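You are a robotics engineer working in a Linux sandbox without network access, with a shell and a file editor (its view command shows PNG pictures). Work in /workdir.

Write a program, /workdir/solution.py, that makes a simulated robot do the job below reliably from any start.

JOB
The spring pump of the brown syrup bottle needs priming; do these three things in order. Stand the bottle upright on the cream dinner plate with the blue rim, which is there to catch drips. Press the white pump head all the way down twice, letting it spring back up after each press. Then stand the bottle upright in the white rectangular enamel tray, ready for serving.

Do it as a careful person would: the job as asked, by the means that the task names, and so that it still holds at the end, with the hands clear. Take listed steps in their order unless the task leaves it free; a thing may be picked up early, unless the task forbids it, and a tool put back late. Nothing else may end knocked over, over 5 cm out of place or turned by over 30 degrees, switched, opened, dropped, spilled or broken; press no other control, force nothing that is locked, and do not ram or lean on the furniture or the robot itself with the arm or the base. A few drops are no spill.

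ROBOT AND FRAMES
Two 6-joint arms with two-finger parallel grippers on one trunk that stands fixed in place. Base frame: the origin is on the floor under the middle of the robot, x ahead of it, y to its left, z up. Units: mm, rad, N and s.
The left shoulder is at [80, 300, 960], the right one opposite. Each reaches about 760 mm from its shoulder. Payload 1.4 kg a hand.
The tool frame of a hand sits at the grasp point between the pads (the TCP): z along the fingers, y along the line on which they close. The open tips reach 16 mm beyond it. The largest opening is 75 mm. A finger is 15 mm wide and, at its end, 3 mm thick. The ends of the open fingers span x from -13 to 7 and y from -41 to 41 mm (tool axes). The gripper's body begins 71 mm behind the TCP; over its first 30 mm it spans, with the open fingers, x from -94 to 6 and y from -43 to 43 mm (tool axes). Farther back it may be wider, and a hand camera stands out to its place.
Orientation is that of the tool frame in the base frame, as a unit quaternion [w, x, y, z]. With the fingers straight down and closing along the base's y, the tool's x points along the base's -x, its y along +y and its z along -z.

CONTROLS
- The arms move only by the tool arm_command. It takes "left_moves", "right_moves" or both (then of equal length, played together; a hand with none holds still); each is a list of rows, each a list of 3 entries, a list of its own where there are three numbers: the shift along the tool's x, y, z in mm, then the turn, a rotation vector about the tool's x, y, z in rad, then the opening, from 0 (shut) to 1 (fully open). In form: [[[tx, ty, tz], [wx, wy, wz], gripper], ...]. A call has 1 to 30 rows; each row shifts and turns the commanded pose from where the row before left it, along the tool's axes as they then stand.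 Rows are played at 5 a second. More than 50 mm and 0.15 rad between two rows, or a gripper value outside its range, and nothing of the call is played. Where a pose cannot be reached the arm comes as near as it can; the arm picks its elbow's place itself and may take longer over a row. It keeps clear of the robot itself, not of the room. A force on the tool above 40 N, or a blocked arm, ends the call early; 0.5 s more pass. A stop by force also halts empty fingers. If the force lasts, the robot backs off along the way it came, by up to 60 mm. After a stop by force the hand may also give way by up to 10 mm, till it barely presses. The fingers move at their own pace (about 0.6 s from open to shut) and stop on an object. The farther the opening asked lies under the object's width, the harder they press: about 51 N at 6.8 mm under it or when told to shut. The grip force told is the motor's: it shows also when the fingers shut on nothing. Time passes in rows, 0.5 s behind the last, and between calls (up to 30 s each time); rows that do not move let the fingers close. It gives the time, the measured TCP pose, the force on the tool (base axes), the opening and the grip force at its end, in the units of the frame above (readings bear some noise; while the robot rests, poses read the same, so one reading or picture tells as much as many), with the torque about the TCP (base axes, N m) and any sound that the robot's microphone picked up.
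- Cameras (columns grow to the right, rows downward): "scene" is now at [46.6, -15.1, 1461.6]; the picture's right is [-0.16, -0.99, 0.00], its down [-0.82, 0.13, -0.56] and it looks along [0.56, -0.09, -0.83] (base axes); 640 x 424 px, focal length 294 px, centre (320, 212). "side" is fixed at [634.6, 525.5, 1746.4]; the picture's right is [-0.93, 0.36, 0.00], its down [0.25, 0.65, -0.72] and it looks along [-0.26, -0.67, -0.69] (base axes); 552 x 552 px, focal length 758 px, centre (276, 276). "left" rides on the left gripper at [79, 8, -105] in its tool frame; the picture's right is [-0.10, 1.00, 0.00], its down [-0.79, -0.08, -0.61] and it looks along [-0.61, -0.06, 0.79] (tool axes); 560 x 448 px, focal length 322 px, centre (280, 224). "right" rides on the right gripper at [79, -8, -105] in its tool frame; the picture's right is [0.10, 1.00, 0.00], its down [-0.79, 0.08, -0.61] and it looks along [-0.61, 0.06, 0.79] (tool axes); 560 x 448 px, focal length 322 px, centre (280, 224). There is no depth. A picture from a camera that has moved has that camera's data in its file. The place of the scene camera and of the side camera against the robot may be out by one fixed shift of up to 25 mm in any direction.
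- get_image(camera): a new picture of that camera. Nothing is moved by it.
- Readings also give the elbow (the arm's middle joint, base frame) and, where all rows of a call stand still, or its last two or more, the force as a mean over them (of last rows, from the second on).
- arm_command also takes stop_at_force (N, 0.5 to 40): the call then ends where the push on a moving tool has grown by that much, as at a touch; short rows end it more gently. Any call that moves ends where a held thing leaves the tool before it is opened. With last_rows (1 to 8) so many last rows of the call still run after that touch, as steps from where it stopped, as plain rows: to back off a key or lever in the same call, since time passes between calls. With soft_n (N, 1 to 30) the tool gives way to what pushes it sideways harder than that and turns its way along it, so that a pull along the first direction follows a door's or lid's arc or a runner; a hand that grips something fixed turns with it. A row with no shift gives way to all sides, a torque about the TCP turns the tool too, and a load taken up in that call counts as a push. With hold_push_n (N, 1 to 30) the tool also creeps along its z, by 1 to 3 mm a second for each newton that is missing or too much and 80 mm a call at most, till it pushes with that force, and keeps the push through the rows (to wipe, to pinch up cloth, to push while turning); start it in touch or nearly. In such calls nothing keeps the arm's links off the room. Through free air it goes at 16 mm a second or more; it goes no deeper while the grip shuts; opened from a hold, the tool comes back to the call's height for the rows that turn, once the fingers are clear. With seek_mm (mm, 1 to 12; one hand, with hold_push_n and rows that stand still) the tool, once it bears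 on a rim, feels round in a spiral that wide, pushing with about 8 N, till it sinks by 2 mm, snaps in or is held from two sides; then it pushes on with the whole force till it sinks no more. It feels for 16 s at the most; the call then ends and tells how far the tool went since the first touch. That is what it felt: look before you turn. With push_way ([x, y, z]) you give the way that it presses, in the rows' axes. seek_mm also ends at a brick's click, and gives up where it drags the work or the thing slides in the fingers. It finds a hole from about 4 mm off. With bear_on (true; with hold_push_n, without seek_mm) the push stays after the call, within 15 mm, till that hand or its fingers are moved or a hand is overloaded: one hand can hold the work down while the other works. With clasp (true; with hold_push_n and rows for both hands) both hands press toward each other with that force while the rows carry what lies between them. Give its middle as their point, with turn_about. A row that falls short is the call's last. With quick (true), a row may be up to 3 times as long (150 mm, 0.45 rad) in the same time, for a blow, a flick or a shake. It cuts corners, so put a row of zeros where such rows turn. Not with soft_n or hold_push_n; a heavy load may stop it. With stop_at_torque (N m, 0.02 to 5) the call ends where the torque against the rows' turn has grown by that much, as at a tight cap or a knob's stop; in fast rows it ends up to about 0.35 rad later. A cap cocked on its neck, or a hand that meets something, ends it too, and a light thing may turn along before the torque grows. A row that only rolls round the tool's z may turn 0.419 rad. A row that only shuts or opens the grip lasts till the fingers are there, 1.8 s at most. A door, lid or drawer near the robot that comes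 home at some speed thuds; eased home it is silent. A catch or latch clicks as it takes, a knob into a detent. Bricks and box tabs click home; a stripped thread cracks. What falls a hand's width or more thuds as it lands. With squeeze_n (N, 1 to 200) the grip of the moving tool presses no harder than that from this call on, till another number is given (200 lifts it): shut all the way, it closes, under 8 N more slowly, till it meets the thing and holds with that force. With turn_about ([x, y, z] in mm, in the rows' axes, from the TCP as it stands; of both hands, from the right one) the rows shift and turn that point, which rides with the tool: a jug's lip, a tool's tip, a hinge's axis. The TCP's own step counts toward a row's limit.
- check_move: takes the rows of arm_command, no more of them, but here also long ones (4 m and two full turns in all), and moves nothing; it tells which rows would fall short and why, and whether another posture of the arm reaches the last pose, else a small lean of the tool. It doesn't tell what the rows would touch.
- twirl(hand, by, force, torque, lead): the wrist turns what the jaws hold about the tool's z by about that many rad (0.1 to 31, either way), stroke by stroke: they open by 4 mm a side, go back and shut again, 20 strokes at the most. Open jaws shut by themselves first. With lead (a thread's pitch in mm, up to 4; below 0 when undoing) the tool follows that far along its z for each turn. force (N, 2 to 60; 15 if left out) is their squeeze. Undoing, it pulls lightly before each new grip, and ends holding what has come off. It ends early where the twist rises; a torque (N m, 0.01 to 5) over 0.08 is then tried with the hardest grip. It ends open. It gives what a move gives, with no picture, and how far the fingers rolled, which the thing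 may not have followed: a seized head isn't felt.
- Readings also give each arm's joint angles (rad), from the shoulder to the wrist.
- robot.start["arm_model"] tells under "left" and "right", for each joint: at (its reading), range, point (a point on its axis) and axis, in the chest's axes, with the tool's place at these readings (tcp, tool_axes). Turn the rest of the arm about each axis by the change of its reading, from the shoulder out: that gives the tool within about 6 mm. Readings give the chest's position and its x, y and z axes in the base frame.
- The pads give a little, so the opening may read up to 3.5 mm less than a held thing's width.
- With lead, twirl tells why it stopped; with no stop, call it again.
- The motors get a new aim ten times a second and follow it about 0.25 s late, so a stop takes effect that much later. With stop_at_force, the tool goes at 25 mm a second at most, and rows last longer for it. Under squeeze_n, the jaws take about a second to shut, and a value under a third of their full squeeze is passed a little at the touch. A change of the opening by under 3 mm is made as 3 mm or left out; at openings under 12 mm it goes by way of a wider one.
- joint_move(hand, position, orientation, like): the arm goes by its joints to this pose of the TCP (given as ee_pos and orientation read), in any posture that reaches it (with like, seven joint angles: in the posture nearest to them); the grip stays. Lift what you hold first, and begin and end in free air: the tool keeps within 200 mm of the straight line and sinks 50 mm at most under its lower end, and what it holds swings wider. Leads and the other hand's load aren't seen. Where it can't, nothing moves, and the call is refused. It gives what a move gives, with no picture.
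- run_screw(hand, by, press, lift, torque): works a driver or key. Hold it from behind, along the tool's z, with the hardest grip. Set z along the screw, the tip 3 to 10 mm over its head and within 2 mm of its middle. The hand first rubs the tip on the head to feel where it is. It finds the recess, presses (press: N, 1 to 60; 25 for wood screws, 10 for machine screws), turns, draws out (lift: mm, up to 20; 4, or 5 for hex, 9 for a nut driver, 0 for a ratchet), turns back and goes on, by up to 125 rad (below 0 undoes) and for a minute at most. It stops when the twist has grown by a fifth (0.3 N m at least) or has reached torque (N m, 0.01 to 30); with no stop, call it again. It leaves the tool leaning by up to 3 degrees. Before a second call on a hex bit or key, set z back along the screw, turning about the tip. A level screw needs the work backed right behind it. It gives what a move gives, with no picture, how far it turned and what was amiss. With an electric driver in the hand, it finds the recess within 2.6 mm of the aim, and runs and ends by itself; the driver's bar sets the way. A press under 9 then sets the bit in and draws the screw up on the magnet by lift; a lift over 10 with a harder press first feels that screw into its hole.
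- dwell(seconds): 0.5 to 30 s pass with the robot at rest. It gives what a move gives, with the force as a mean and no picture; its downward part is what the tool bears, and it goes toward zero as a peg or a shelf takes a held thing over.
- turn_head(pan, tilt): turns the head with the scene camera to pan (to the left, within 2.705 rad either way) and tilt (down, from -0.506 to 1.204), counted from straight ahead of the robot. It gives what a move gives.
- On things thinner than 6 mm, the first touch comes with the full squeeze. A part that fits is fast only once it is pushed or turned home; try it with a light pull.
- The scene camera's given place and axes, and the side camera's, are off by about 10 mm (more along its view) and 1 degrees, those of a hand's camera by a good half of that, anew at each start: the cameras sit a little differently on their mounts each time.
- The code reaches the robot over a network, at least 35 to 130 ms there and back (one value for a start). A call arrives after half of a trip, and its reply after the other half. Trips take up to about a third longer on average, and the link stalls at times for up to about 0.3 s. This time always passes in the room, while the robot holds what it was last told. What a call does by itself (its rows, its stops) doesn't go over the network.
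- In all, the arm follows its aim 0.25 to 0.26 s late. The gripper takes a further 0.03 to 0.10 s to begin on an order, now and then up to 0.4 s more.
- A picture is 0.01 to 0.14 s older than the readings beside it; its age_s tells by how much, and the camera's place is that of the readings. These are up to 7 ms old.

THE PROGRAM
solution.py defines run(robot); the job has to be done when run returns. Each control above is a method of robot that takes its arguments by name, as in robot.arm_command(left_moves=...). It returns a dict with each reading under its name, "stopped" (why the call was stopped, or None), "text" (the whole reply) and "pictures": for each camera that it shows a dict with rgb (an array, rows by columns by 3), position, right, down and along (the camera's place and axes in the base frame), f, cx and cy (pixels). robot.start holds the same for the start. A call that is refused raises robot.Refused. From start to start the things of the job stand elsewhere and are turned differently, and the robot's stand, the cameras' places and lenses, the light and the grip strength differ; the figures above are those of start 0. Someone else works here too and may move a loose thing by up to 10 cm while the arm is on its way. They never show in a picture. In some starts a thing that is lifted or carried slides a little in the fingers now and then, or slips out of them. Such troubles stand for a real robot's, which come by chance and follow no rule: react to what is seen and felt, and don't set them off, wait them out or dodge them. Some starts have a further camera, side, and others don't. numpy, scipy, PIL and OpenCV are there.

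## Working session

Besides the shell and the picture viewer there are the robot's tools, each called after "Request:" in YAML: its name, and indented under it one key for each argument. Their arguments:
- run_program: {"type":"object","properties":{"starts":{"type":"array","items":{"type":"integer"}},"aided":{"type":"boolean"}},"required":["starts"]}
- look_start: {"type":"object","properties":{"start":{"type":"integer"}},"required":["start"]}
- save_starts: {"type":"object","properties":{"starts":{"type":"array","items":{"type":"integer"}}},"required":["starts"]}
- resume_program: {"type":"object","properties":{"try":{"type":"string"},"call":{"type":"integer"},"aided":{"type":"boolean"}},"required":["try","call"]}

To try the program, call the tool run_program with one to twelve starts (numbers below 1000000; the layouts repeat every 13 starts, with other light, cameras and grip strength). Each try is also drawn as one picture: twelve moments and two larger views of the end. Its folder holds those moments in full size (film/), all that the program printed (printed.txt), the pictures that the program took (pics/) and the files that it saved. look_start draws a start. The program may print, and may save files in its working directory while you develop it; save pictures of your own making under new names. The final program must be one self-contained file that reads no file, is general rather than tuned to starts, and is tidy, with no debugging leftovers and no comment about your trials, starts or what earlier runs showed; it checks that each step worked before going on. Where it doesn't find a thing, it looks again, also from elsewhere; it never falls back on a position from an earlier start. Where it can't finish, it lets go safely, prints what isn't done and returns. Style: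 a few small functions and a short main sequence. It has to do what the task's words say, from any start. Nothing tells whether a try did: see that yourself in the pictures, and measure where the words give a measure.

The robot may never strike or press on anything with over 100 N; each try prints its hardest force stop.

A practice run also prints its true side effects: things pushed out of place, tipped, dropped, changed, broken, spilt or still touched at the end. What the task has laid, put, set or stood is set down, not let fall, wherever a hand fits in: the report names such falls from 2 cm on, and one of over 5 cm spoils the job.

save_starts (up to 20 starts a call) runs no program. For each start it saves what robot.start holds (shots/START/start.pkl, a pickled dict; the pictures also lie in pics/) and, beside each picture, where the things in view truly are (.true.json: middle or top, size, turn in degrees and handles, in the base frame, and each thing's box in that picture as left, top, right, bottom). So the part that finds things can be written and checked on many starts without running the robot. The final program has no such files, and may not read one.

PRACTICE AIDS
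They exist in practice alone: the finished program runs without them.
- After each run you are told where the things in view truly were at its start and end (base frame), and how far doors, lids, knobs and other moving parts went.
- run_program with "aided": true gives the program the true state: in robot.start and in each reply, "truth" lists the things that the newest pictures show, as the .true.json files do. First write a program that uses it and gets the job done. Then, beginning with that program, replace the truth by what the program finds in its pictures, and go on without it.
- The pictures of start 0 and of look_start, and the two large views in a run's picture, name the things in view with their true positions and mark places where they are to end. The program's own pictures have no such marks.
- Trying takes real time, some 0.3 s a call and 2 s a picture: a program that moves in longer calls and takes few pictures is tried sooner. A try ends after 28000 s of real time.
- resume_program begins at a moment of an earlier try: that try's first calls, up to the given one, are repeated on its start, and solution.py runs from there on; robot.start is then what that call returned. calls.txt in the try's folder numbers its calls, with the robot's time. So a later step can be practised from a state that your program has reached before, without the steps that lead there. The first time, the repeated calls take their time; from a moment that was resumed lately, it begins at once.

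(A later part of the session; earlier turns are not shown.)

View /workdir/m1.png

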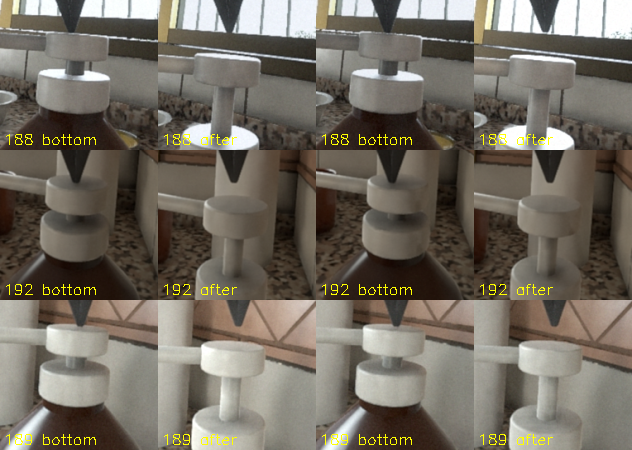

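```bash
cd /workdir && cat solution.py | sed -n 1,560p
```

```text
"""Prime the syrup bottle's pump over the plate, then stand the bottle in the tray.

Each round parks the hands, surveys the counter with the scene camera and does one carry or the presses.
The hand cameras steer the fingers the last of the way. Lengths are in mm, angles in rad, forces in N.
"""
from collections import namedtuple

import cv2
import numpy as np
from scipy.spatial.transform import Rotation as Rot

UP = np.array([0.0, 0.0, 1.0])
COUNTER = 900.0  # height of the worktop


# Geometry and pictures


def unit(v):
    return v / np.linalg.norm(v, axis=-1, keepdims=True)


def heading(az):
    return np.stack([np.cos(az), np.sin(az), 0 * az], -1)


def bearing(v):
    return np.arctan2(v[..., 1], v[..., 0])


def wrap(angle):
    return (angle + np.pi) % (2 * np.pi) - np.pi


def rotation(order, *angles):
    angles = np.stack(np.broadcast_arrays(*angles), -1)
    return Rot.from_euler(order, angles.reshape(-1, len(order))).as_matrix().reshape(*angles.shape[:-1], 3, 3)


def leaning(lean):
    return Rot.from_rotvec([lean[0], lean[1], 0]).as_matrix()


def grid(*ranges):
    return np.stack(np.meshgrid(*ranges, indexing="ij"), -1).reshape(-1, len(ranges))


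def ramp(v, lo, hi):
    return np.clip((v - lo) / (hi - lo), 0, 1).astype(np.float32)


def blur(img, sigma):
    return cv2.GaussianBlur(img.astype(np.float32), (0, 0), sigma)


class View:
    """A picture with the place of its camera."""

    def __init__(self, pic):
        self.rgb = np.asarray(pic["rgb"], np.float32)
        self.place = np.array(pic["position"], float)
        self.axes = np.array([pic["right"], pic["down"], pic["along"]], float).T
        self.f, self.centre = pic["f"], np.array([pic["cx"] - 0.5, pic["cy"] - 0.5])
        self.hidden = np.zeros(self.rgb.shape[:2], np.uint8)

    def pixels(self, points):
        d = (points - self.place) @ self.axes
        return self.centre + self.f * d[..., :2] / np.maximum(d[..., 2:], 1.0)

    def hide(self, points):
        """Leave out the part of the picture that a body with these corners covers."""
        corners = np.clip(self.pixels(points), -3000, 3000).round().astype(np.int32)
        cv2.fillConvexPoly(self.hidden, cv2.convexHull(corners), 1)

    def visible(self, img):
        img = img.copy()
        img[self.hidden > 0] = np.nan
        return img


def sample(img, px):
    """Values of img at the pixels px; NaN outside of the picture."""
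    flat = px.reshape(-1, 2).astype(np.float32)
    padded = np.resize(flat, (len(flat) // 1024 + 1, 1024, 2))
    out = cv2.remap(img, padded, None, cv2.INTER_LINEAR, borderValue=(np.nan,) * 4)
    return out.reshape(-1, *img.shape[2:])[:len(flat)].reshape(*px.shape[:-1], *img.shape[2:])


def edge_profiles(tone, strokes, reach):
    """Edge strength at each whole-pixel offset across short strokes (strokes x points x 2)."""
    along = unit(np.gradient(strokes, axis=1) + 1e-9)
    across = along[..., ::-1] * [1, -1]
    offsets = np.arange(-reach - 1, reach + 2)
    values = sample(tone, strokes[:, :, None] + across[:, :, None] * offsets[:, None])
    step = values[:, :, 2:] - values[:, :, :-2]
    strength = np.linalg.norm(step.mean(1), axis=-1) - 0.5 * np.linalg.norm(step.std(1), axis=-1)
    return np.maximum(strength, 0), across


def fit_outline(tone, outline, x, spread, prior=None, reaches=(8, 4)):
    """Shift the parameters x until the strokes of outline(x) lie on edges; also gives the share that does."""
    rng = np.random.default_rng(0)
    x, spread = np.array(x, float), np.array(spread, float)
    prior = prior or (lambda xs: 0)
    cov = np.diag(spread ** 2)
    for reach in reaches:
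        strokes = outline(x)
        strength, across = edge_profiles(tone, strokes, reach)
        seen = np.isfinite(strength).any(1)
        gain = np.nan_to_num(strength / (strength + 0.12))
        gain -= np.where(np.isfinite(strength), 0, -gain.mean(1, keepdims=True))
        slope = np.array([((outline(x + d) - strokes) * across).sum(-1).mean(1) * 100
                          for d in np.diag(spread / 100)]) / spread[:, None]
        mean, rows = np.zeros(len(x)), np.arange(len(strokes))
        for _ in range(9):
            tries = rng.multivariate_normal(mean, cov, 2500)
            at = np.clip(tries @ slope + reach, 0, 2 * reach - 1e-6)
            low = at.astype(int)
            fits = gain[rows, low] * (low + 1 - at) + gain[rows, low + 1] * (at - low)
            best = np.argsort(fits.sum(1) - prior(x + tries))[-60:]
            mean, cov = tries[best].mean(0), 1.5 * np.cov(tries[best].T)
        x, cov = x + mean, np.diag((spread / 4) ** 2)
    return x, fits[best[-1]][seen].mean() if seen.any() else 0.0


def tone_of(rgb):
    return blur(np.log(rgb + 25), 0.6)


def polyline(corners, pieces, points=7):
    """Strokes along straight lines between corners, pieces[i] of them on line i."""
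    corners = np.asarray(corners, float)
    return np.concatenate([a + (b - a) * ((np.arange(n)[:, None] + np.linspace(0.08, 0.92, points)) / n)[..., None]
                           for a, b, n in zip(corners, corners[1:], pieces)])


FINGER_OUTLINE = [(-38, 37.5, -29.6), (-5.7, 37.5, 16.6), (6, 37.5, 16), (6, 39.6, 17), (6, 44.5, -10.5), (6, 54, -34)]


def find_mount(pictures, place, axes):
    """The hand camera's place in the tool frame, from the edges of the open fingers, which all its pictures share."""
    view = View(pictures[0])
    view.place, view.axes = place, axes
    tones = [tone_of(View(p).rgb) for p in pictures]
    half = polyline(FINGER_OUTLINE, (4, 1, 0, 3, 2))
    fingers = np.concatenate([half, half * [1, -1, 1]])

    def outline(x):
        return view.pixels((fingers - place - x[:3]) @ Rot.from_rotvec(x[3:]).as_matrix() + place)

    shifts = grid(*[np.arange(-18, 18.1, 1.2)] * 3)
    across = 2 * unit(np.gradient(view.pixels(fingers), axis=1))[:, ::3, ::-1] * [1, -1]
    px = view.pixels(fingers[:, ::3] - shifts[:, None, None])
    steps = np.array([abs(np.nan_to_num(sample(grey, px + across) - sample(grey, px - across)).mean(2))
                      for grey in (blur(tone.mean(2), 1.0) for tone in tones)])
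    best = shifts[np.argmax((steps / (steps + 0.15)).mean((0, 2)) - 1e-4 * (shifts ** 2).sum(1))]
    x, _ = fit_outline(np.mean(tones, 0), outline, [*best, 0, 0, 0], [1, 1, 1, 0.006, 0.006, 0.006],
                       lambda xs: 0.1 * ((xs[:, 3:] / 0.01) ** 2).sum(1), (5, 3))
    return place + x[:3], Rot.from_rotvec(x[3:]).as_matrix() @ axes


# The bottle: radii, heights over its foot, and how it is found in a picture

BODY, NECK, COLLAR, HEAD, STEM = 40.0, 15.8, 18.0, 15.6, 4.9
SHOULDER, NECK_FOOT, COLLAR_FOOT, COLLAR_TOP, HEAD_FOOT, HEAD_TOP = 111.6, 135.9, 141.0, 154.0, 177.6, 188.7
SPOUT_HEIGHT, SPOUT_RADIUS, NOZZLE, LABEL_SPAN, STROKE = 184.0, 4.5, 105.0, 1.1, 16.0
GRIP = 147.0  # the body is too wide for the fingers, so they hold the collar


def brownness(rgb):
    soft = blur(rgb, 0.8) + 4
    red = np.log(soft[..., 0] / soft[..., 1])
    return ramp(red, -0.15, 0.32) * ramp(red, 1.2, 0.65) * ramp(soft.mean(2), 95, 55)


def paleness(rgb, white):
    soft = blur(rgb, 0.8) + 4
    return ramp(np.log(soft.max(2) / soft.min(2)), 0.3, 0.15) * ramp(soft.mean(2), 0.6 * white, white)


def on_bottle(view, feet, marks, lean=(0, 0)):
    """Pixels of marks (radius, angle from the side facing the camera, height) on bottles with these feet."""
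    turn = leaning(lean)
    az = bearing((view.place - feet) @ turn)
    return view.pixels(feet[:, None] + (marks[:, :1] * heading(az[:, None] + marks[:, 1]) + marks[:, 2:] * UP) @ turn.T)


def mean_seen(values, missing):
    """Mean over the last axis, with a neutral value for what is not in view."""
    return np.where(np.isnan(values), missing, values).mean(-1)


def search_bottle(view, feet, white=None, lean=(0, 0)):
    """Of the given places for the bottle's foot, the one that looks most like it, and how much.

    white is the brightness of the pump in this camera; without it the glass alone counts."""
    brown, pale = view.visible(brownness(view.rgb)), view.visible(paleness(view.rgb, white or 255))
    grey = view.visible(blur(np.log(view.rgb.mean(2) + 25), 1.0))
    turns, sides = np.linspace(-1.2, 1.2, 5), [-1.45, 1.45]
    body, base = grid([BODY - 2], turns, [8, 35, 60, 85]), grid([BODY], turns, [1])
    shoulder = np.concatenate([grid([r], turns, [z]) for r, z in ((38, 101), (36, 112), (28, 121), (19, 130))])
    cap = np.concatenate([grid([COLLAR - 1], turns, [144, 151]), grid([HEAD - 1], turns[::2], [183]), [[STEM, 0, 168]]])
    flank = np.concatenate([grid([BODY], sides, [20, 50, 75, 100]), grid([31], sides, [121]), grid([22], sides, [130])])
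    rim = np.concatenate([grid([r], sides, [z]) for r, z in ((COLLAR, 147), (STEM, 162), (STEM, 169), (HEAD, 183))])
    seam = grid([COLLAR], turns[1:4], [COLLAR_FOOT])
    out, up = np.array([3, 0, 0]), np.array([0, 0, 3])

    def score(part):
        def at(img, marks):
            return sample(img, on_bottle(view, part, marks, lean))
        glass = (0.6 * mean_seen(at(brown, body), 0.5) + mean_seen(at(brown, shoulder), 0.3)
                 - mean_seen(at(brown, flank + 2 * out), 0.4)
                 + 0.7 * mean_seen(ramp(abs(at(grey, flank + out) - at(grey, flank - out)), 0, 0.5), 0.3)
                 + 0.5 * mean_seen(ramp(at(grey, base + out - up) - at(grey, base - out + up), 0, 0.8), 0.4))
        if white is None:
            return glass
        return (glass + mean_seen(at(pale - brown, cap), 0)
                + 0.7 * mean_seen(ramp(abs(at(grey, rim + out) - at(grey, rim - out)), 0, 0.3), 0)
                + 0.4 * mean_seen(ramp(at(grey, seam + up) - at(grey, seam - up), 0, 0.6), 0))

    scores = np.concatenate([score(part) for part in np.array_split(feet, len(feet) // 8000 + 1)])
    return feet[scores.argmax()], scores.max()


def bottle_strokes(eye, sunk):
    """The bottle's edges in its own frame as they lie for eye, with the pump head sunk by so much."""
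    far, az = np.hypot(eye[0], eye[1]), bearing(eye)
    low, top = HEAD_FOOT - sunk, HEAD_TOP - sunk

    def flanks(start, end, pieces):
        r, z = np.moveaxis(polyline([start, end], [pieces]), -1, 0)
        turn = np.arccos(np.clip((r + (start[0] - end[0]) / (end[1] - start[1]) * (z - eye[2])) / far, -0.9, 0.9))
        return [r[..., None] * heading(az + side * turn) + z[..., None] * UP for side in (-1, 1)]

    def arc(r, z, middle):
        return [r * heading(az + polyline([[middle - 1.2], [middle + 1.2]], [3])[..., 0]) + z * UP]

    return np.concatenate(
        flanks((BODY, 10), (BODY, 106), 5) + flanks((35, 116.6), (17, 134.7), 2)
        + flanks((COLLAR, COLLAR_FOOT), (COLLAR, COLLAR_TOP), 2) + flanks((STEM, COLLAR_TOP), (STEM, low), 2)
        + flanks((HEAD, low), (HEAD, top), 2) + arc(BODY, 1, 0) + arc(COLLAR, COLLAR_FOOT, 0)
        + [stroke for r, z in ((COLLAR, COLLAR_TOP), (HEAD, low), (HEAD, top)) for middle in (0, np.pi)
           for stroke in arc(r, z, middle)])


def in_sight(strokes, eye, sunk):
    """Which of the bottle's strokes the bottle itself does not hide from eye."""
    heights = np.repeat([SHOULDER, NECK_FOOT, COLLAR_FOOT, COLLAR_TOP, HEAD_FOOT - sunk, HEAD_TOP - sunk], 2)
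    radii = [BODY, BODY, NECK, NECK, NECK, COLLAR, COLLAR, STEM, STEM, HEAD, HEAD, 0]
    rays = strokes[:, 1::2, None] + unit(eye - strokes[:, 1::2, None]) * np.arange(2, 90, 2)[:, None]
    return (np.hypot(rays[..., 0], rays[..., 1]) > np.interp(rays[..., 2], heights, radii) - 0.7).all((1, 2))


Fit = namedtuple("Fit", "collar lean sunk support")


def fit_bottle(view, collars, slack, lean=(0, 0), sunk=None):
    """From guesses of the collar's place, the best fit; the lean is free by slack, the head if sunk is given."""
    def posed(x):
        turn = leaning(x[3:5])
        foot = x[:3] - GRIP * turn[:, 2]
        return foot, turn, turn.T @ (view.place - foot)

    def fit(x):
        eye = posed(x)[2]
        shown = in_sight(bottle_strokes(eye, x[5]), eye, x[5])

        def outline(x):
            foot, turn, eye = posed(x)
            return view.pixels(foot + bottle_strokes(eye, x[5])[shown] @ turn.T)
        x, support = fit_outline(tone, outline, x, [5, 5, 4, 0.04, 0.04, 1e-3 if sunk is None else 3],
                                 lambda xs: 0.2 * (((xs[:, 3:5] - lean) / slack) ** 2).sum(1), (12, 7, 4))
        return Fit(x[:3], x[3:5], x[5], support)

    tone = view.visible(tone_of(view.rgb))
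    return max((fit(np.array([*collar, *lean, sunk or 0])) for collar in collars), key=lambda found: found.support)


def find_spout(view, foot, expected):
    """The spout's azimuth, from the pale bar itself and from the label on the same side; in doubt, the one expected."""
    azimuths, turns = np.radians(np.arange(-180, 180, 2)), np.linspace(-1.25, 1.25, 21)
    marks = on_bottle(view, foot[None], grid([BODY - 1], turns, np.arange(30, 86, 5)))
    paper = sample(ramp(blur(view.rgb[..., 1], 0.8), 55, 95), marks).reshape(len(turns), -1)
    label = ramp(mean_seen(paper, 0.45), 0.2, 0.7) - 0.5
    off_label = abs(wrap(bearing(view.place - foot) + turns - azimuths[:, None]))
    agreement = (ramp(off_label, LABEL_SPAN + 0.15, LABEL_SPAN - 0.15) * label).mean(1)
    head = foot + SPOUT_HEIGHT * UP
    bars = view.pixels(head + heading(azimuths)[:, None] * np.linspace(24, 100, 24)[:, None])
    reach = int(view.f * SPOUT_RADIUS / np.linalg.norm(head - view.place) + 1.5)
    strength = np.nan_to_num(edge_profiles(tone_of(view.rgb), bars.reshape(-1, 12, 2), reach)[0])
    edges = (strength / (strength + 0.15)).reshape(len(azimuths), 2, -1).mean(1)
    pale = mean_seen(sample(paleness(view.rgb, 150), bars), 0)
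    score = 3 * agreement + pale + edges[:, :reach].max(1) + edges[:, reach + 1:].max(1)
    if expected is not None:
        score += 0.4 * ramp(abs(wrap(azimuths - expected)), 0.5, 0.3)
    return azimuths[score.argmax()]


# The counter, as a map seen from above

CELL = 5.0
MAP_X, MAP_Y = np.arange(250, 901, CELL), np.arange(-700, 701, CELL)
MAP = grid(MAP_X, MAP_Y).reshape(len(MAP_X), len(MAP_Y), 2)
YAWS = np.radians(np.arange(0, 180, 5))
LIFT = 55.0  # a carried bottle clears the rims at this height
STONE = np.array([119.0, 109.0, 97.0])  # the counter's colour in neutral light
HEAD_POSES = [(0.0, 0.85), (0.0, 0.7), (-0.35, 0.85), (0.35, 0.85), (0.0, 1.0)]


class Setback(Exception):
    """A step did not work; it may be tried again."""


def at_height(xy, z):
    return np.concatenate([xy, np.full((*np.shape(xy)[:-1], 1), z)], -1)


def top_view(view, img, height):
    return sample(view.visible(img), view.pixels(at_height(MAP, height)))


def roughness(view):
    """How speckled the picture is; about 1 on the counter's stone."""
    grey = blur(np.log(view.rgb.mean(2) + 25), 0.7)
    spread = np.sqrt(blur((grey - blur(grey, 2.0)) ** 2, 1.5))
    return spread / np.nanpercentile(top_view(view, spread, COUNTER), 65)


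def balanced(view):
    """The view with its exposure and colour cast evened out on the counter's stone."""
    stone = (top_view(view, roughness(view), COUNTER) > 0.8) & (abs(MAP - [640, 0]) < [150, 500]).all(-1)
    if stone.any():
        view.rgb *= np.clip(STONE / np.median(top_view(view, blur(view.rgb, 2.5), COUNTER)[stone], 0), 0.6, 1.7)
    return view


def bare_stone(view):
    """Where on the map the counter is speckled and of its own hue, less the strip that may be its front face."""
    tone = np.log(view.rgb + 25)
    specks = blur(abs(tone - cv2.medianBlur(tone, 5)).mean(2), 1.5)
    specks = top_view(view, specks, COUNTER)
    hue = top_view(view, blur(tone - tone.mean(2, keepdims=True), 2.5), COUNTER)
    speckled = specks > 0.4 * np.nanpercentile(specks, 65)
    stone = speckled & (np.linalg.norm(hue - np.median(hue[speckled], 0), axis=-1) < 0.17)
    stone = blur(stone, 1.5) > 0.5
    return stone & np.roll(stone, 5, 0)


def straight_edges(view, height):
    """For each direction in YAWS, how clear a straight edge runs that way near each place of the map."""
    slope = np.nan_to_num(np.stack(np.gradient(top_view(view, tone_of(view.rgb).mean(2), height)), -1))
    near, edges = grid(*[np.arange(-5, 6)] * 2).reshape(11, 11, 2), []
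    for along, across in rotation("Z", YAWS)[:, :2, :2].swapaxes(1, 2):
        line = ramp(abs(near @ across), 1, 0) * (abs(near @ along) < 4.6)
        steps = slope @ across
        mean, square = (cv2.filter2D(img, -1, line / line.sum()) for img in (steps, steps ** 2))
        strength = np.maximum(abs(mean) - 0.5 * np.sqrt(abs(square - mean ** 2)), 0)
        edges.append(cv2.dilate(strength / (strength + 0.05), np.ones((3, 3))))
    return edges


def bottle_hull(foot):
    return np.concatenate([foot + r * heading(np.arange(0, 6.3, 0.4)) + z * UP
                           for r, z in ((BODY + 9, 0), (BODY + 9, SHOULDER), (HEAD + 9, HEAD_TOP))])


def glass_near(view, near, reach):
    """The foot of a bottle whose pump the hand hides, at the height of near; None if it is not seen."""
    span = np.arange(-reach, reach + 1, 2.5)
    foot, score = search_bottle(view, near + grid(span, span, [0]))
    return foot if score > 1.15 else None


class Dish:
    """A shallow dish whose rim is a rectangle with round corners; a plate is all corner."""

    def __init__(self, name, length, width, corner, rim, floor):
        self.name, self.half, self.corner = name, np.array([length, width]) / 2 - corner, corner
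        self.rim, self.floor, self.round = COUNTER + rim, COUNTER + floor, not self.half.any()
        self.middle, self.yaw = None, 0.0

    def beyond(self, offsets, yaw):
        """How far points at these offsets from the middle lie outside of the rim."""
        d = abs(offsets @ rotation("Z", yaw)[:2, :2]) - self.half
        return np.linalg.norm(np.maximum(d, 0), axis=-1) + np.minimum(d.max(-1), 0) - self.corner

    def distance(self, points):
        return self.beyond(points[..., :2] - self.middle[:2], self.yaw)

    def strokes(self):
        """The rim, and the foot of the walls where they are upright."""
        if self.round:
            return self.corner * heading(polyline([[0], [2 * np.pi]], [20])[..., 0])
        (a, b), c = self.half, self.corner
        two = polyline([(-a, b + c, 0), (a, b + c, 0), (a + c, b, 0), (a + c, -b, 0)], (6, 0, 4))
        rim = np.concatenate([two, -two])
        return np.concatenate([rim, 0.98 * rim - (self.rim - COUNTER - 3) * UP])

    def rim_score(self, edges, yaw):
        """For each place of the dish's middle, how well edges follow its rim."""
        rim = [stroke for stroke in self.strokes() @ rotation("Z", yaw).T if not stroke[0, 2]]
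        return np.mean([np.roll(edges[abs(np.sin(YAWS - bearing(stroke[-1] - stroke[0]))).argmin()],
                                -np.round(stroke.mean(0)[:2] / CELL).astype(int), (0, 1)) for stroke in rim], 0)

    def guesses(self, view, within, count=10):
        """Places and turns at which a plain pale patch has the dish's shape and rim, after the one it last had."""
        plain = ramp(roughness(view), 0.75, 0.35) * ramp(blur(view.rgb.min(2), 1.0), 45, 80)
        plain = top_view(view, plain, self.rim) - 0.5
        span, yaws = np.arange(-190, 191, CELL), YAWS[:1] if self.round else YAWS

        def mean_over(part):
            total, seen = (cv2.filter2D(img, -1, part / part.sum(), borderType=0)
                           for img in (np.nan_to_num(plain), np.isfinite(plain).astype(np.float32)))
            return total / np.maximum(seen, 0.6)

        beyonds = [self.beyond(grid(span, span), yaw).reshape(len(span), -1) for yaw in yaws]
        scores = np.array([mean_over(beyond < -8) - mean_over(abs(beyond - 16) < 10) for beyond in beyonds])
        edges = straight_edges(view, self.rim)
        ranks = scores + 1.5 * np.array([self.rim_score(edges, yaw) for yaw in yaws])
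        ranks[:, (abs(MAP - [555, 0]) > [205, 580]).any(-1)] = -1
        if self.middle is not None:
            i, j = abs(MAP_X - self.middle[0]).argmin(), abs(MAP_Y - self.middle[1]).argmin()
            yield self.middle[:2], self.yaw, scores[abs(np.sin(yaws - self.yaw)).argmin(), i, j]
            ranks[:, np.linalg.norm(MAP - self.middle[:2], axis=-1) > within] = -1
        for _ in range(count):
            k, i, j = np.unravel_index(ranks.argmax(), ranks.shape)
            yield MAP[i, j], yaws[k], scores[k, i, j]
            ranks[abs(np.sin(yaws - yaws[k])) < 0.3, max(i - 7, 0):i + 8, max(j - 7, 0):j + 8] = -1

    def find(self, view, within=np.inf):
        """Fit the rim (place, size, turn) at each guess and keep the best; False if none is good."""
        def outline(x):
            return view.pixels(at_height(x[:2], self.rim) + x[2] * self.strokes() @ rotation("Z", x[3]).T)

        tone, finds = view.visible(tone_of(view.rgb)), []
        for middle, yaw, score in self.guesses(view, within):
            x, support = fit_outline(tone, outline, [*middle, 1, yaw], [6, 6, 0.03, 1e-4 if self.round else 0.04],
                                     lambda xs: 0.2 * ((xs[:, 2] - 1) / 0.03) ** 2, (7, 3))
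            nearby = self.middle is not None and np.linalg.norm(x[:2] - self.middle[:2]) < 130
            finds.append((support + 0.6 * score, support, x, nearby))
        quality, support, x, _ = max(finds, key=lambda found: found[0] + 0.1 * found[3])
        if quality < 0.75 or support < 0.5:
            return False
        self.middle, self.yaw = at_height(x[:2], self.floor), x[3]
        return True


class Counter:
    """What the scene camera shows: the two dishes, the bottle and the bare stone between them."""

    def __init__(self, robot):
        self.robot, self.head = robot, None
        self.plate, self.tray = Dish("plate", 224, 224, 112, 17, 5), Dish("tray", 280, 170, 12, 30, 7)
        self.foot, self.spout, self.room, self.known_spots = None, None, None, []
        self.set_down, self.strokes = False, 0

    def look(self):
        return balanced(View(self.robot.get_image(camera="scene")["pictures"]["scene"]))

    def survey(self):
        """Find everything, from one head pose after another if need be."""
        for head in HEAD_POSES:
            if head != self.head:
                self.robot.turn_head(pan=head[0], tilt=head[1])
                self.head = head
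            missing = self.read(self.look())
            if not missing:
                return
        raise Setback(f"the {missing} is not to be seen")

    def read(self, view):
        """Find everything in this view; gives the name of what is missing."""
        foot, score = search_bottle(view, grid(np.arange(340, 820, 5.0), np.arange(-620, 620, 4.0), [COUNTER]), 200)
        fit = fit_bottle(view, [foot + GRIP * UP], 0.02)
        if score < 2.0 or fit.support < 0.42:
            return "upright bottle"
        foot = fit.collar - GRIP * leaning(fit.lean)[:, 2]
        self.spout = find_spout(view, foot, self.spout)
        view.hide(bottle_hull(foot))
        for dish in (self.plate, self.tray):
            if not dish.find(view):
                return dish.name
            view.hide(at_height(dish.middle[:2], dish.rim) + dish.strokes().reshape(-1, 3) @ rotation("Z", dish.yaw).T)
        floor = max([COUNTER] + [dish.floor for dish in (self.plate, self.tray) if dish.distance(foot) < 0])
        self.foot = view.place + (foot - view.place) * (floor - view.place[2]) / (foot[2] - view.place[2])
        if floor == COUNTER:
            self.known_spots.append(self.foot)
        self.room = CELL * cv2.distanceTransform(bare_stone(view).astype(np.uint8), cv2.DIST_L2, 5)
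        return None

    def free_spots(self):
        """Places on the counter for handing the bottle on, and the room round each."""
        spots = np.vstack([at_height(MAP[::5, ::5].reshape(-1, 2), COUNTER), *self.known_spots])
        room = np.append(self.room[::5, ::5].ravel(), [70.0] * len(self.known_spots))
        room = np.min([room, self.plate.distance(spots), self.tray.distance(spots)], 0)
        return spots[room > 52], room[room > 52]

    def wall(self, side):
        """How far out to that side the counter ends at a wall."""
        counter = (self.room >= 10) | (self.plate.distance(MAP) < 10) | (self.tray.distance(MAP) < 10)
        return np.min(side * MAP_Y[~counter.any(0) & (side * MAP_Y > 300)], initial=MAP_Y[-1])

    def follow(self, arm, spot):
        """While the bottle hangs over spot: where that spot has got to with its dish, and the level way there."""
        view, hover = self.look(), at_height(spot[:2], COUNTER + LIFT)
        foot = glass_near(view, hover, 45)
        foot = hover if foot is None else foot
        for hull in (bottle_hull(foot), *arm.hulls()):
            view.hide(hull)
        for dish in (self.plate, self.tray):
            before = dish.middle
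            if dish.distance(spot) < 0 and dish.find(view, 130) and np.linalg.norm(dish.middle - before) > 10:
                spot = spot + dish.middle - before
        return spot, (spot - foot) * [1, 1, 0]


# The arms

SIDE = {"left": 1.0, "right": -1.0}
UPPER_ARM, FOREARM, LINK = 264.0, 252.2, 74.0
WRIST = np.array([-44.0, 0.0, -166.3])
GIVE = np.array([0, 1 / 80, 1 / 80, 1 / 7.5, 1 / 7.5, 1 / 7.5]) / 1000  # of each joint, in rad per N mm
JOINT_RANGE = (-1.7, -1.3, 0.1, -1.27, -1.51, -2.0), (1.7, 2.0, 2.8, 1.75, 1.51, 2.0)
FINGER = np.array([(-38, 0, -30), (-6, 0, 17), (6, 0, 17), (12, 0, -55), (-38, 0, -71), (6, 3, 17), (12, 17, -40)])
FINGERTIP = np.array([6.0, 0.0, 16.0])


def tool_axes(az, pitch):
    """Fingers along the azimuth az, pitch below level, closing in the level."""
    return rotation("ZY", az, np.pi / 2 + pitch)


def arm_base(hand):
    return np.array([60.0, 300.0 * SIDE[hand], 960.0])


def joints_of(hand, p, axes):
    """Swing, shoulder, elbow and the wrist's pitch, yaw and roll; out of reach, the elbow is all but straight."""
    wrist = p + axes @ WRIST - arm_base(hand)
    m = rotation("Z", -bearing(wrist)) @ axes
    slope = np.arctan2(m[..., 0, 2], m[..., 2, 2]) % (2 * np.pi)
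    r, z = np.hypot(wrist[..., 0], wrist[..., 1]) - 20 - LINK * np.sin(slope), wrist[..., 2] - LINK * np.cos(slope)
    elbow = np.arccos(np.clip((r * r + z * z - UPPER_ARM ** 2 - FOREARM ** 2) / (2 * UPPER_ARM * FOREARM), -1, 0.98))
    shoulder = np.arctan2(r, z) - np.arctan2(FOREARM * np.sin(elbow), UPPER_ARM + FOREARM * np.cos(elbow))
    return np.stack([bearing(wrist), shoulder, elbow, slope - shoulder - elbow,
                     -np.arcsin(m[..., 1, 2]), np.arctan2(m[..., 1, 0], m[..., 1, 1])], -1)


def pose_of(hand, q):
    slopes, lengths = np.cumsum(q[..., 1:4], -1), np.array([UPPER_ARM, FOREARM, LINK])
    r, z = 20 + np.sin(slopes) @ lengths, np.cos(slopes) @ lengths
    axes = rotation("Z", q[..., 0]) @ rotation("YXZ", slopes[..., 2], q[..., 4], q[..., 5])
    return arm_base(hand) + r[..., None] * heading(q[..., 0]) + z[..., None] * UP - axes @ WRIST, axes


def levers(hand, q):
    """The lever of an upright force at the TCP about each joint."""
    return (pose_of(hand, q[..., None, :] + 1e-4 * np.eye(6))[0][..., 2] - pose_of(hand, q)[0][..., 2:]) / 1e-4
```

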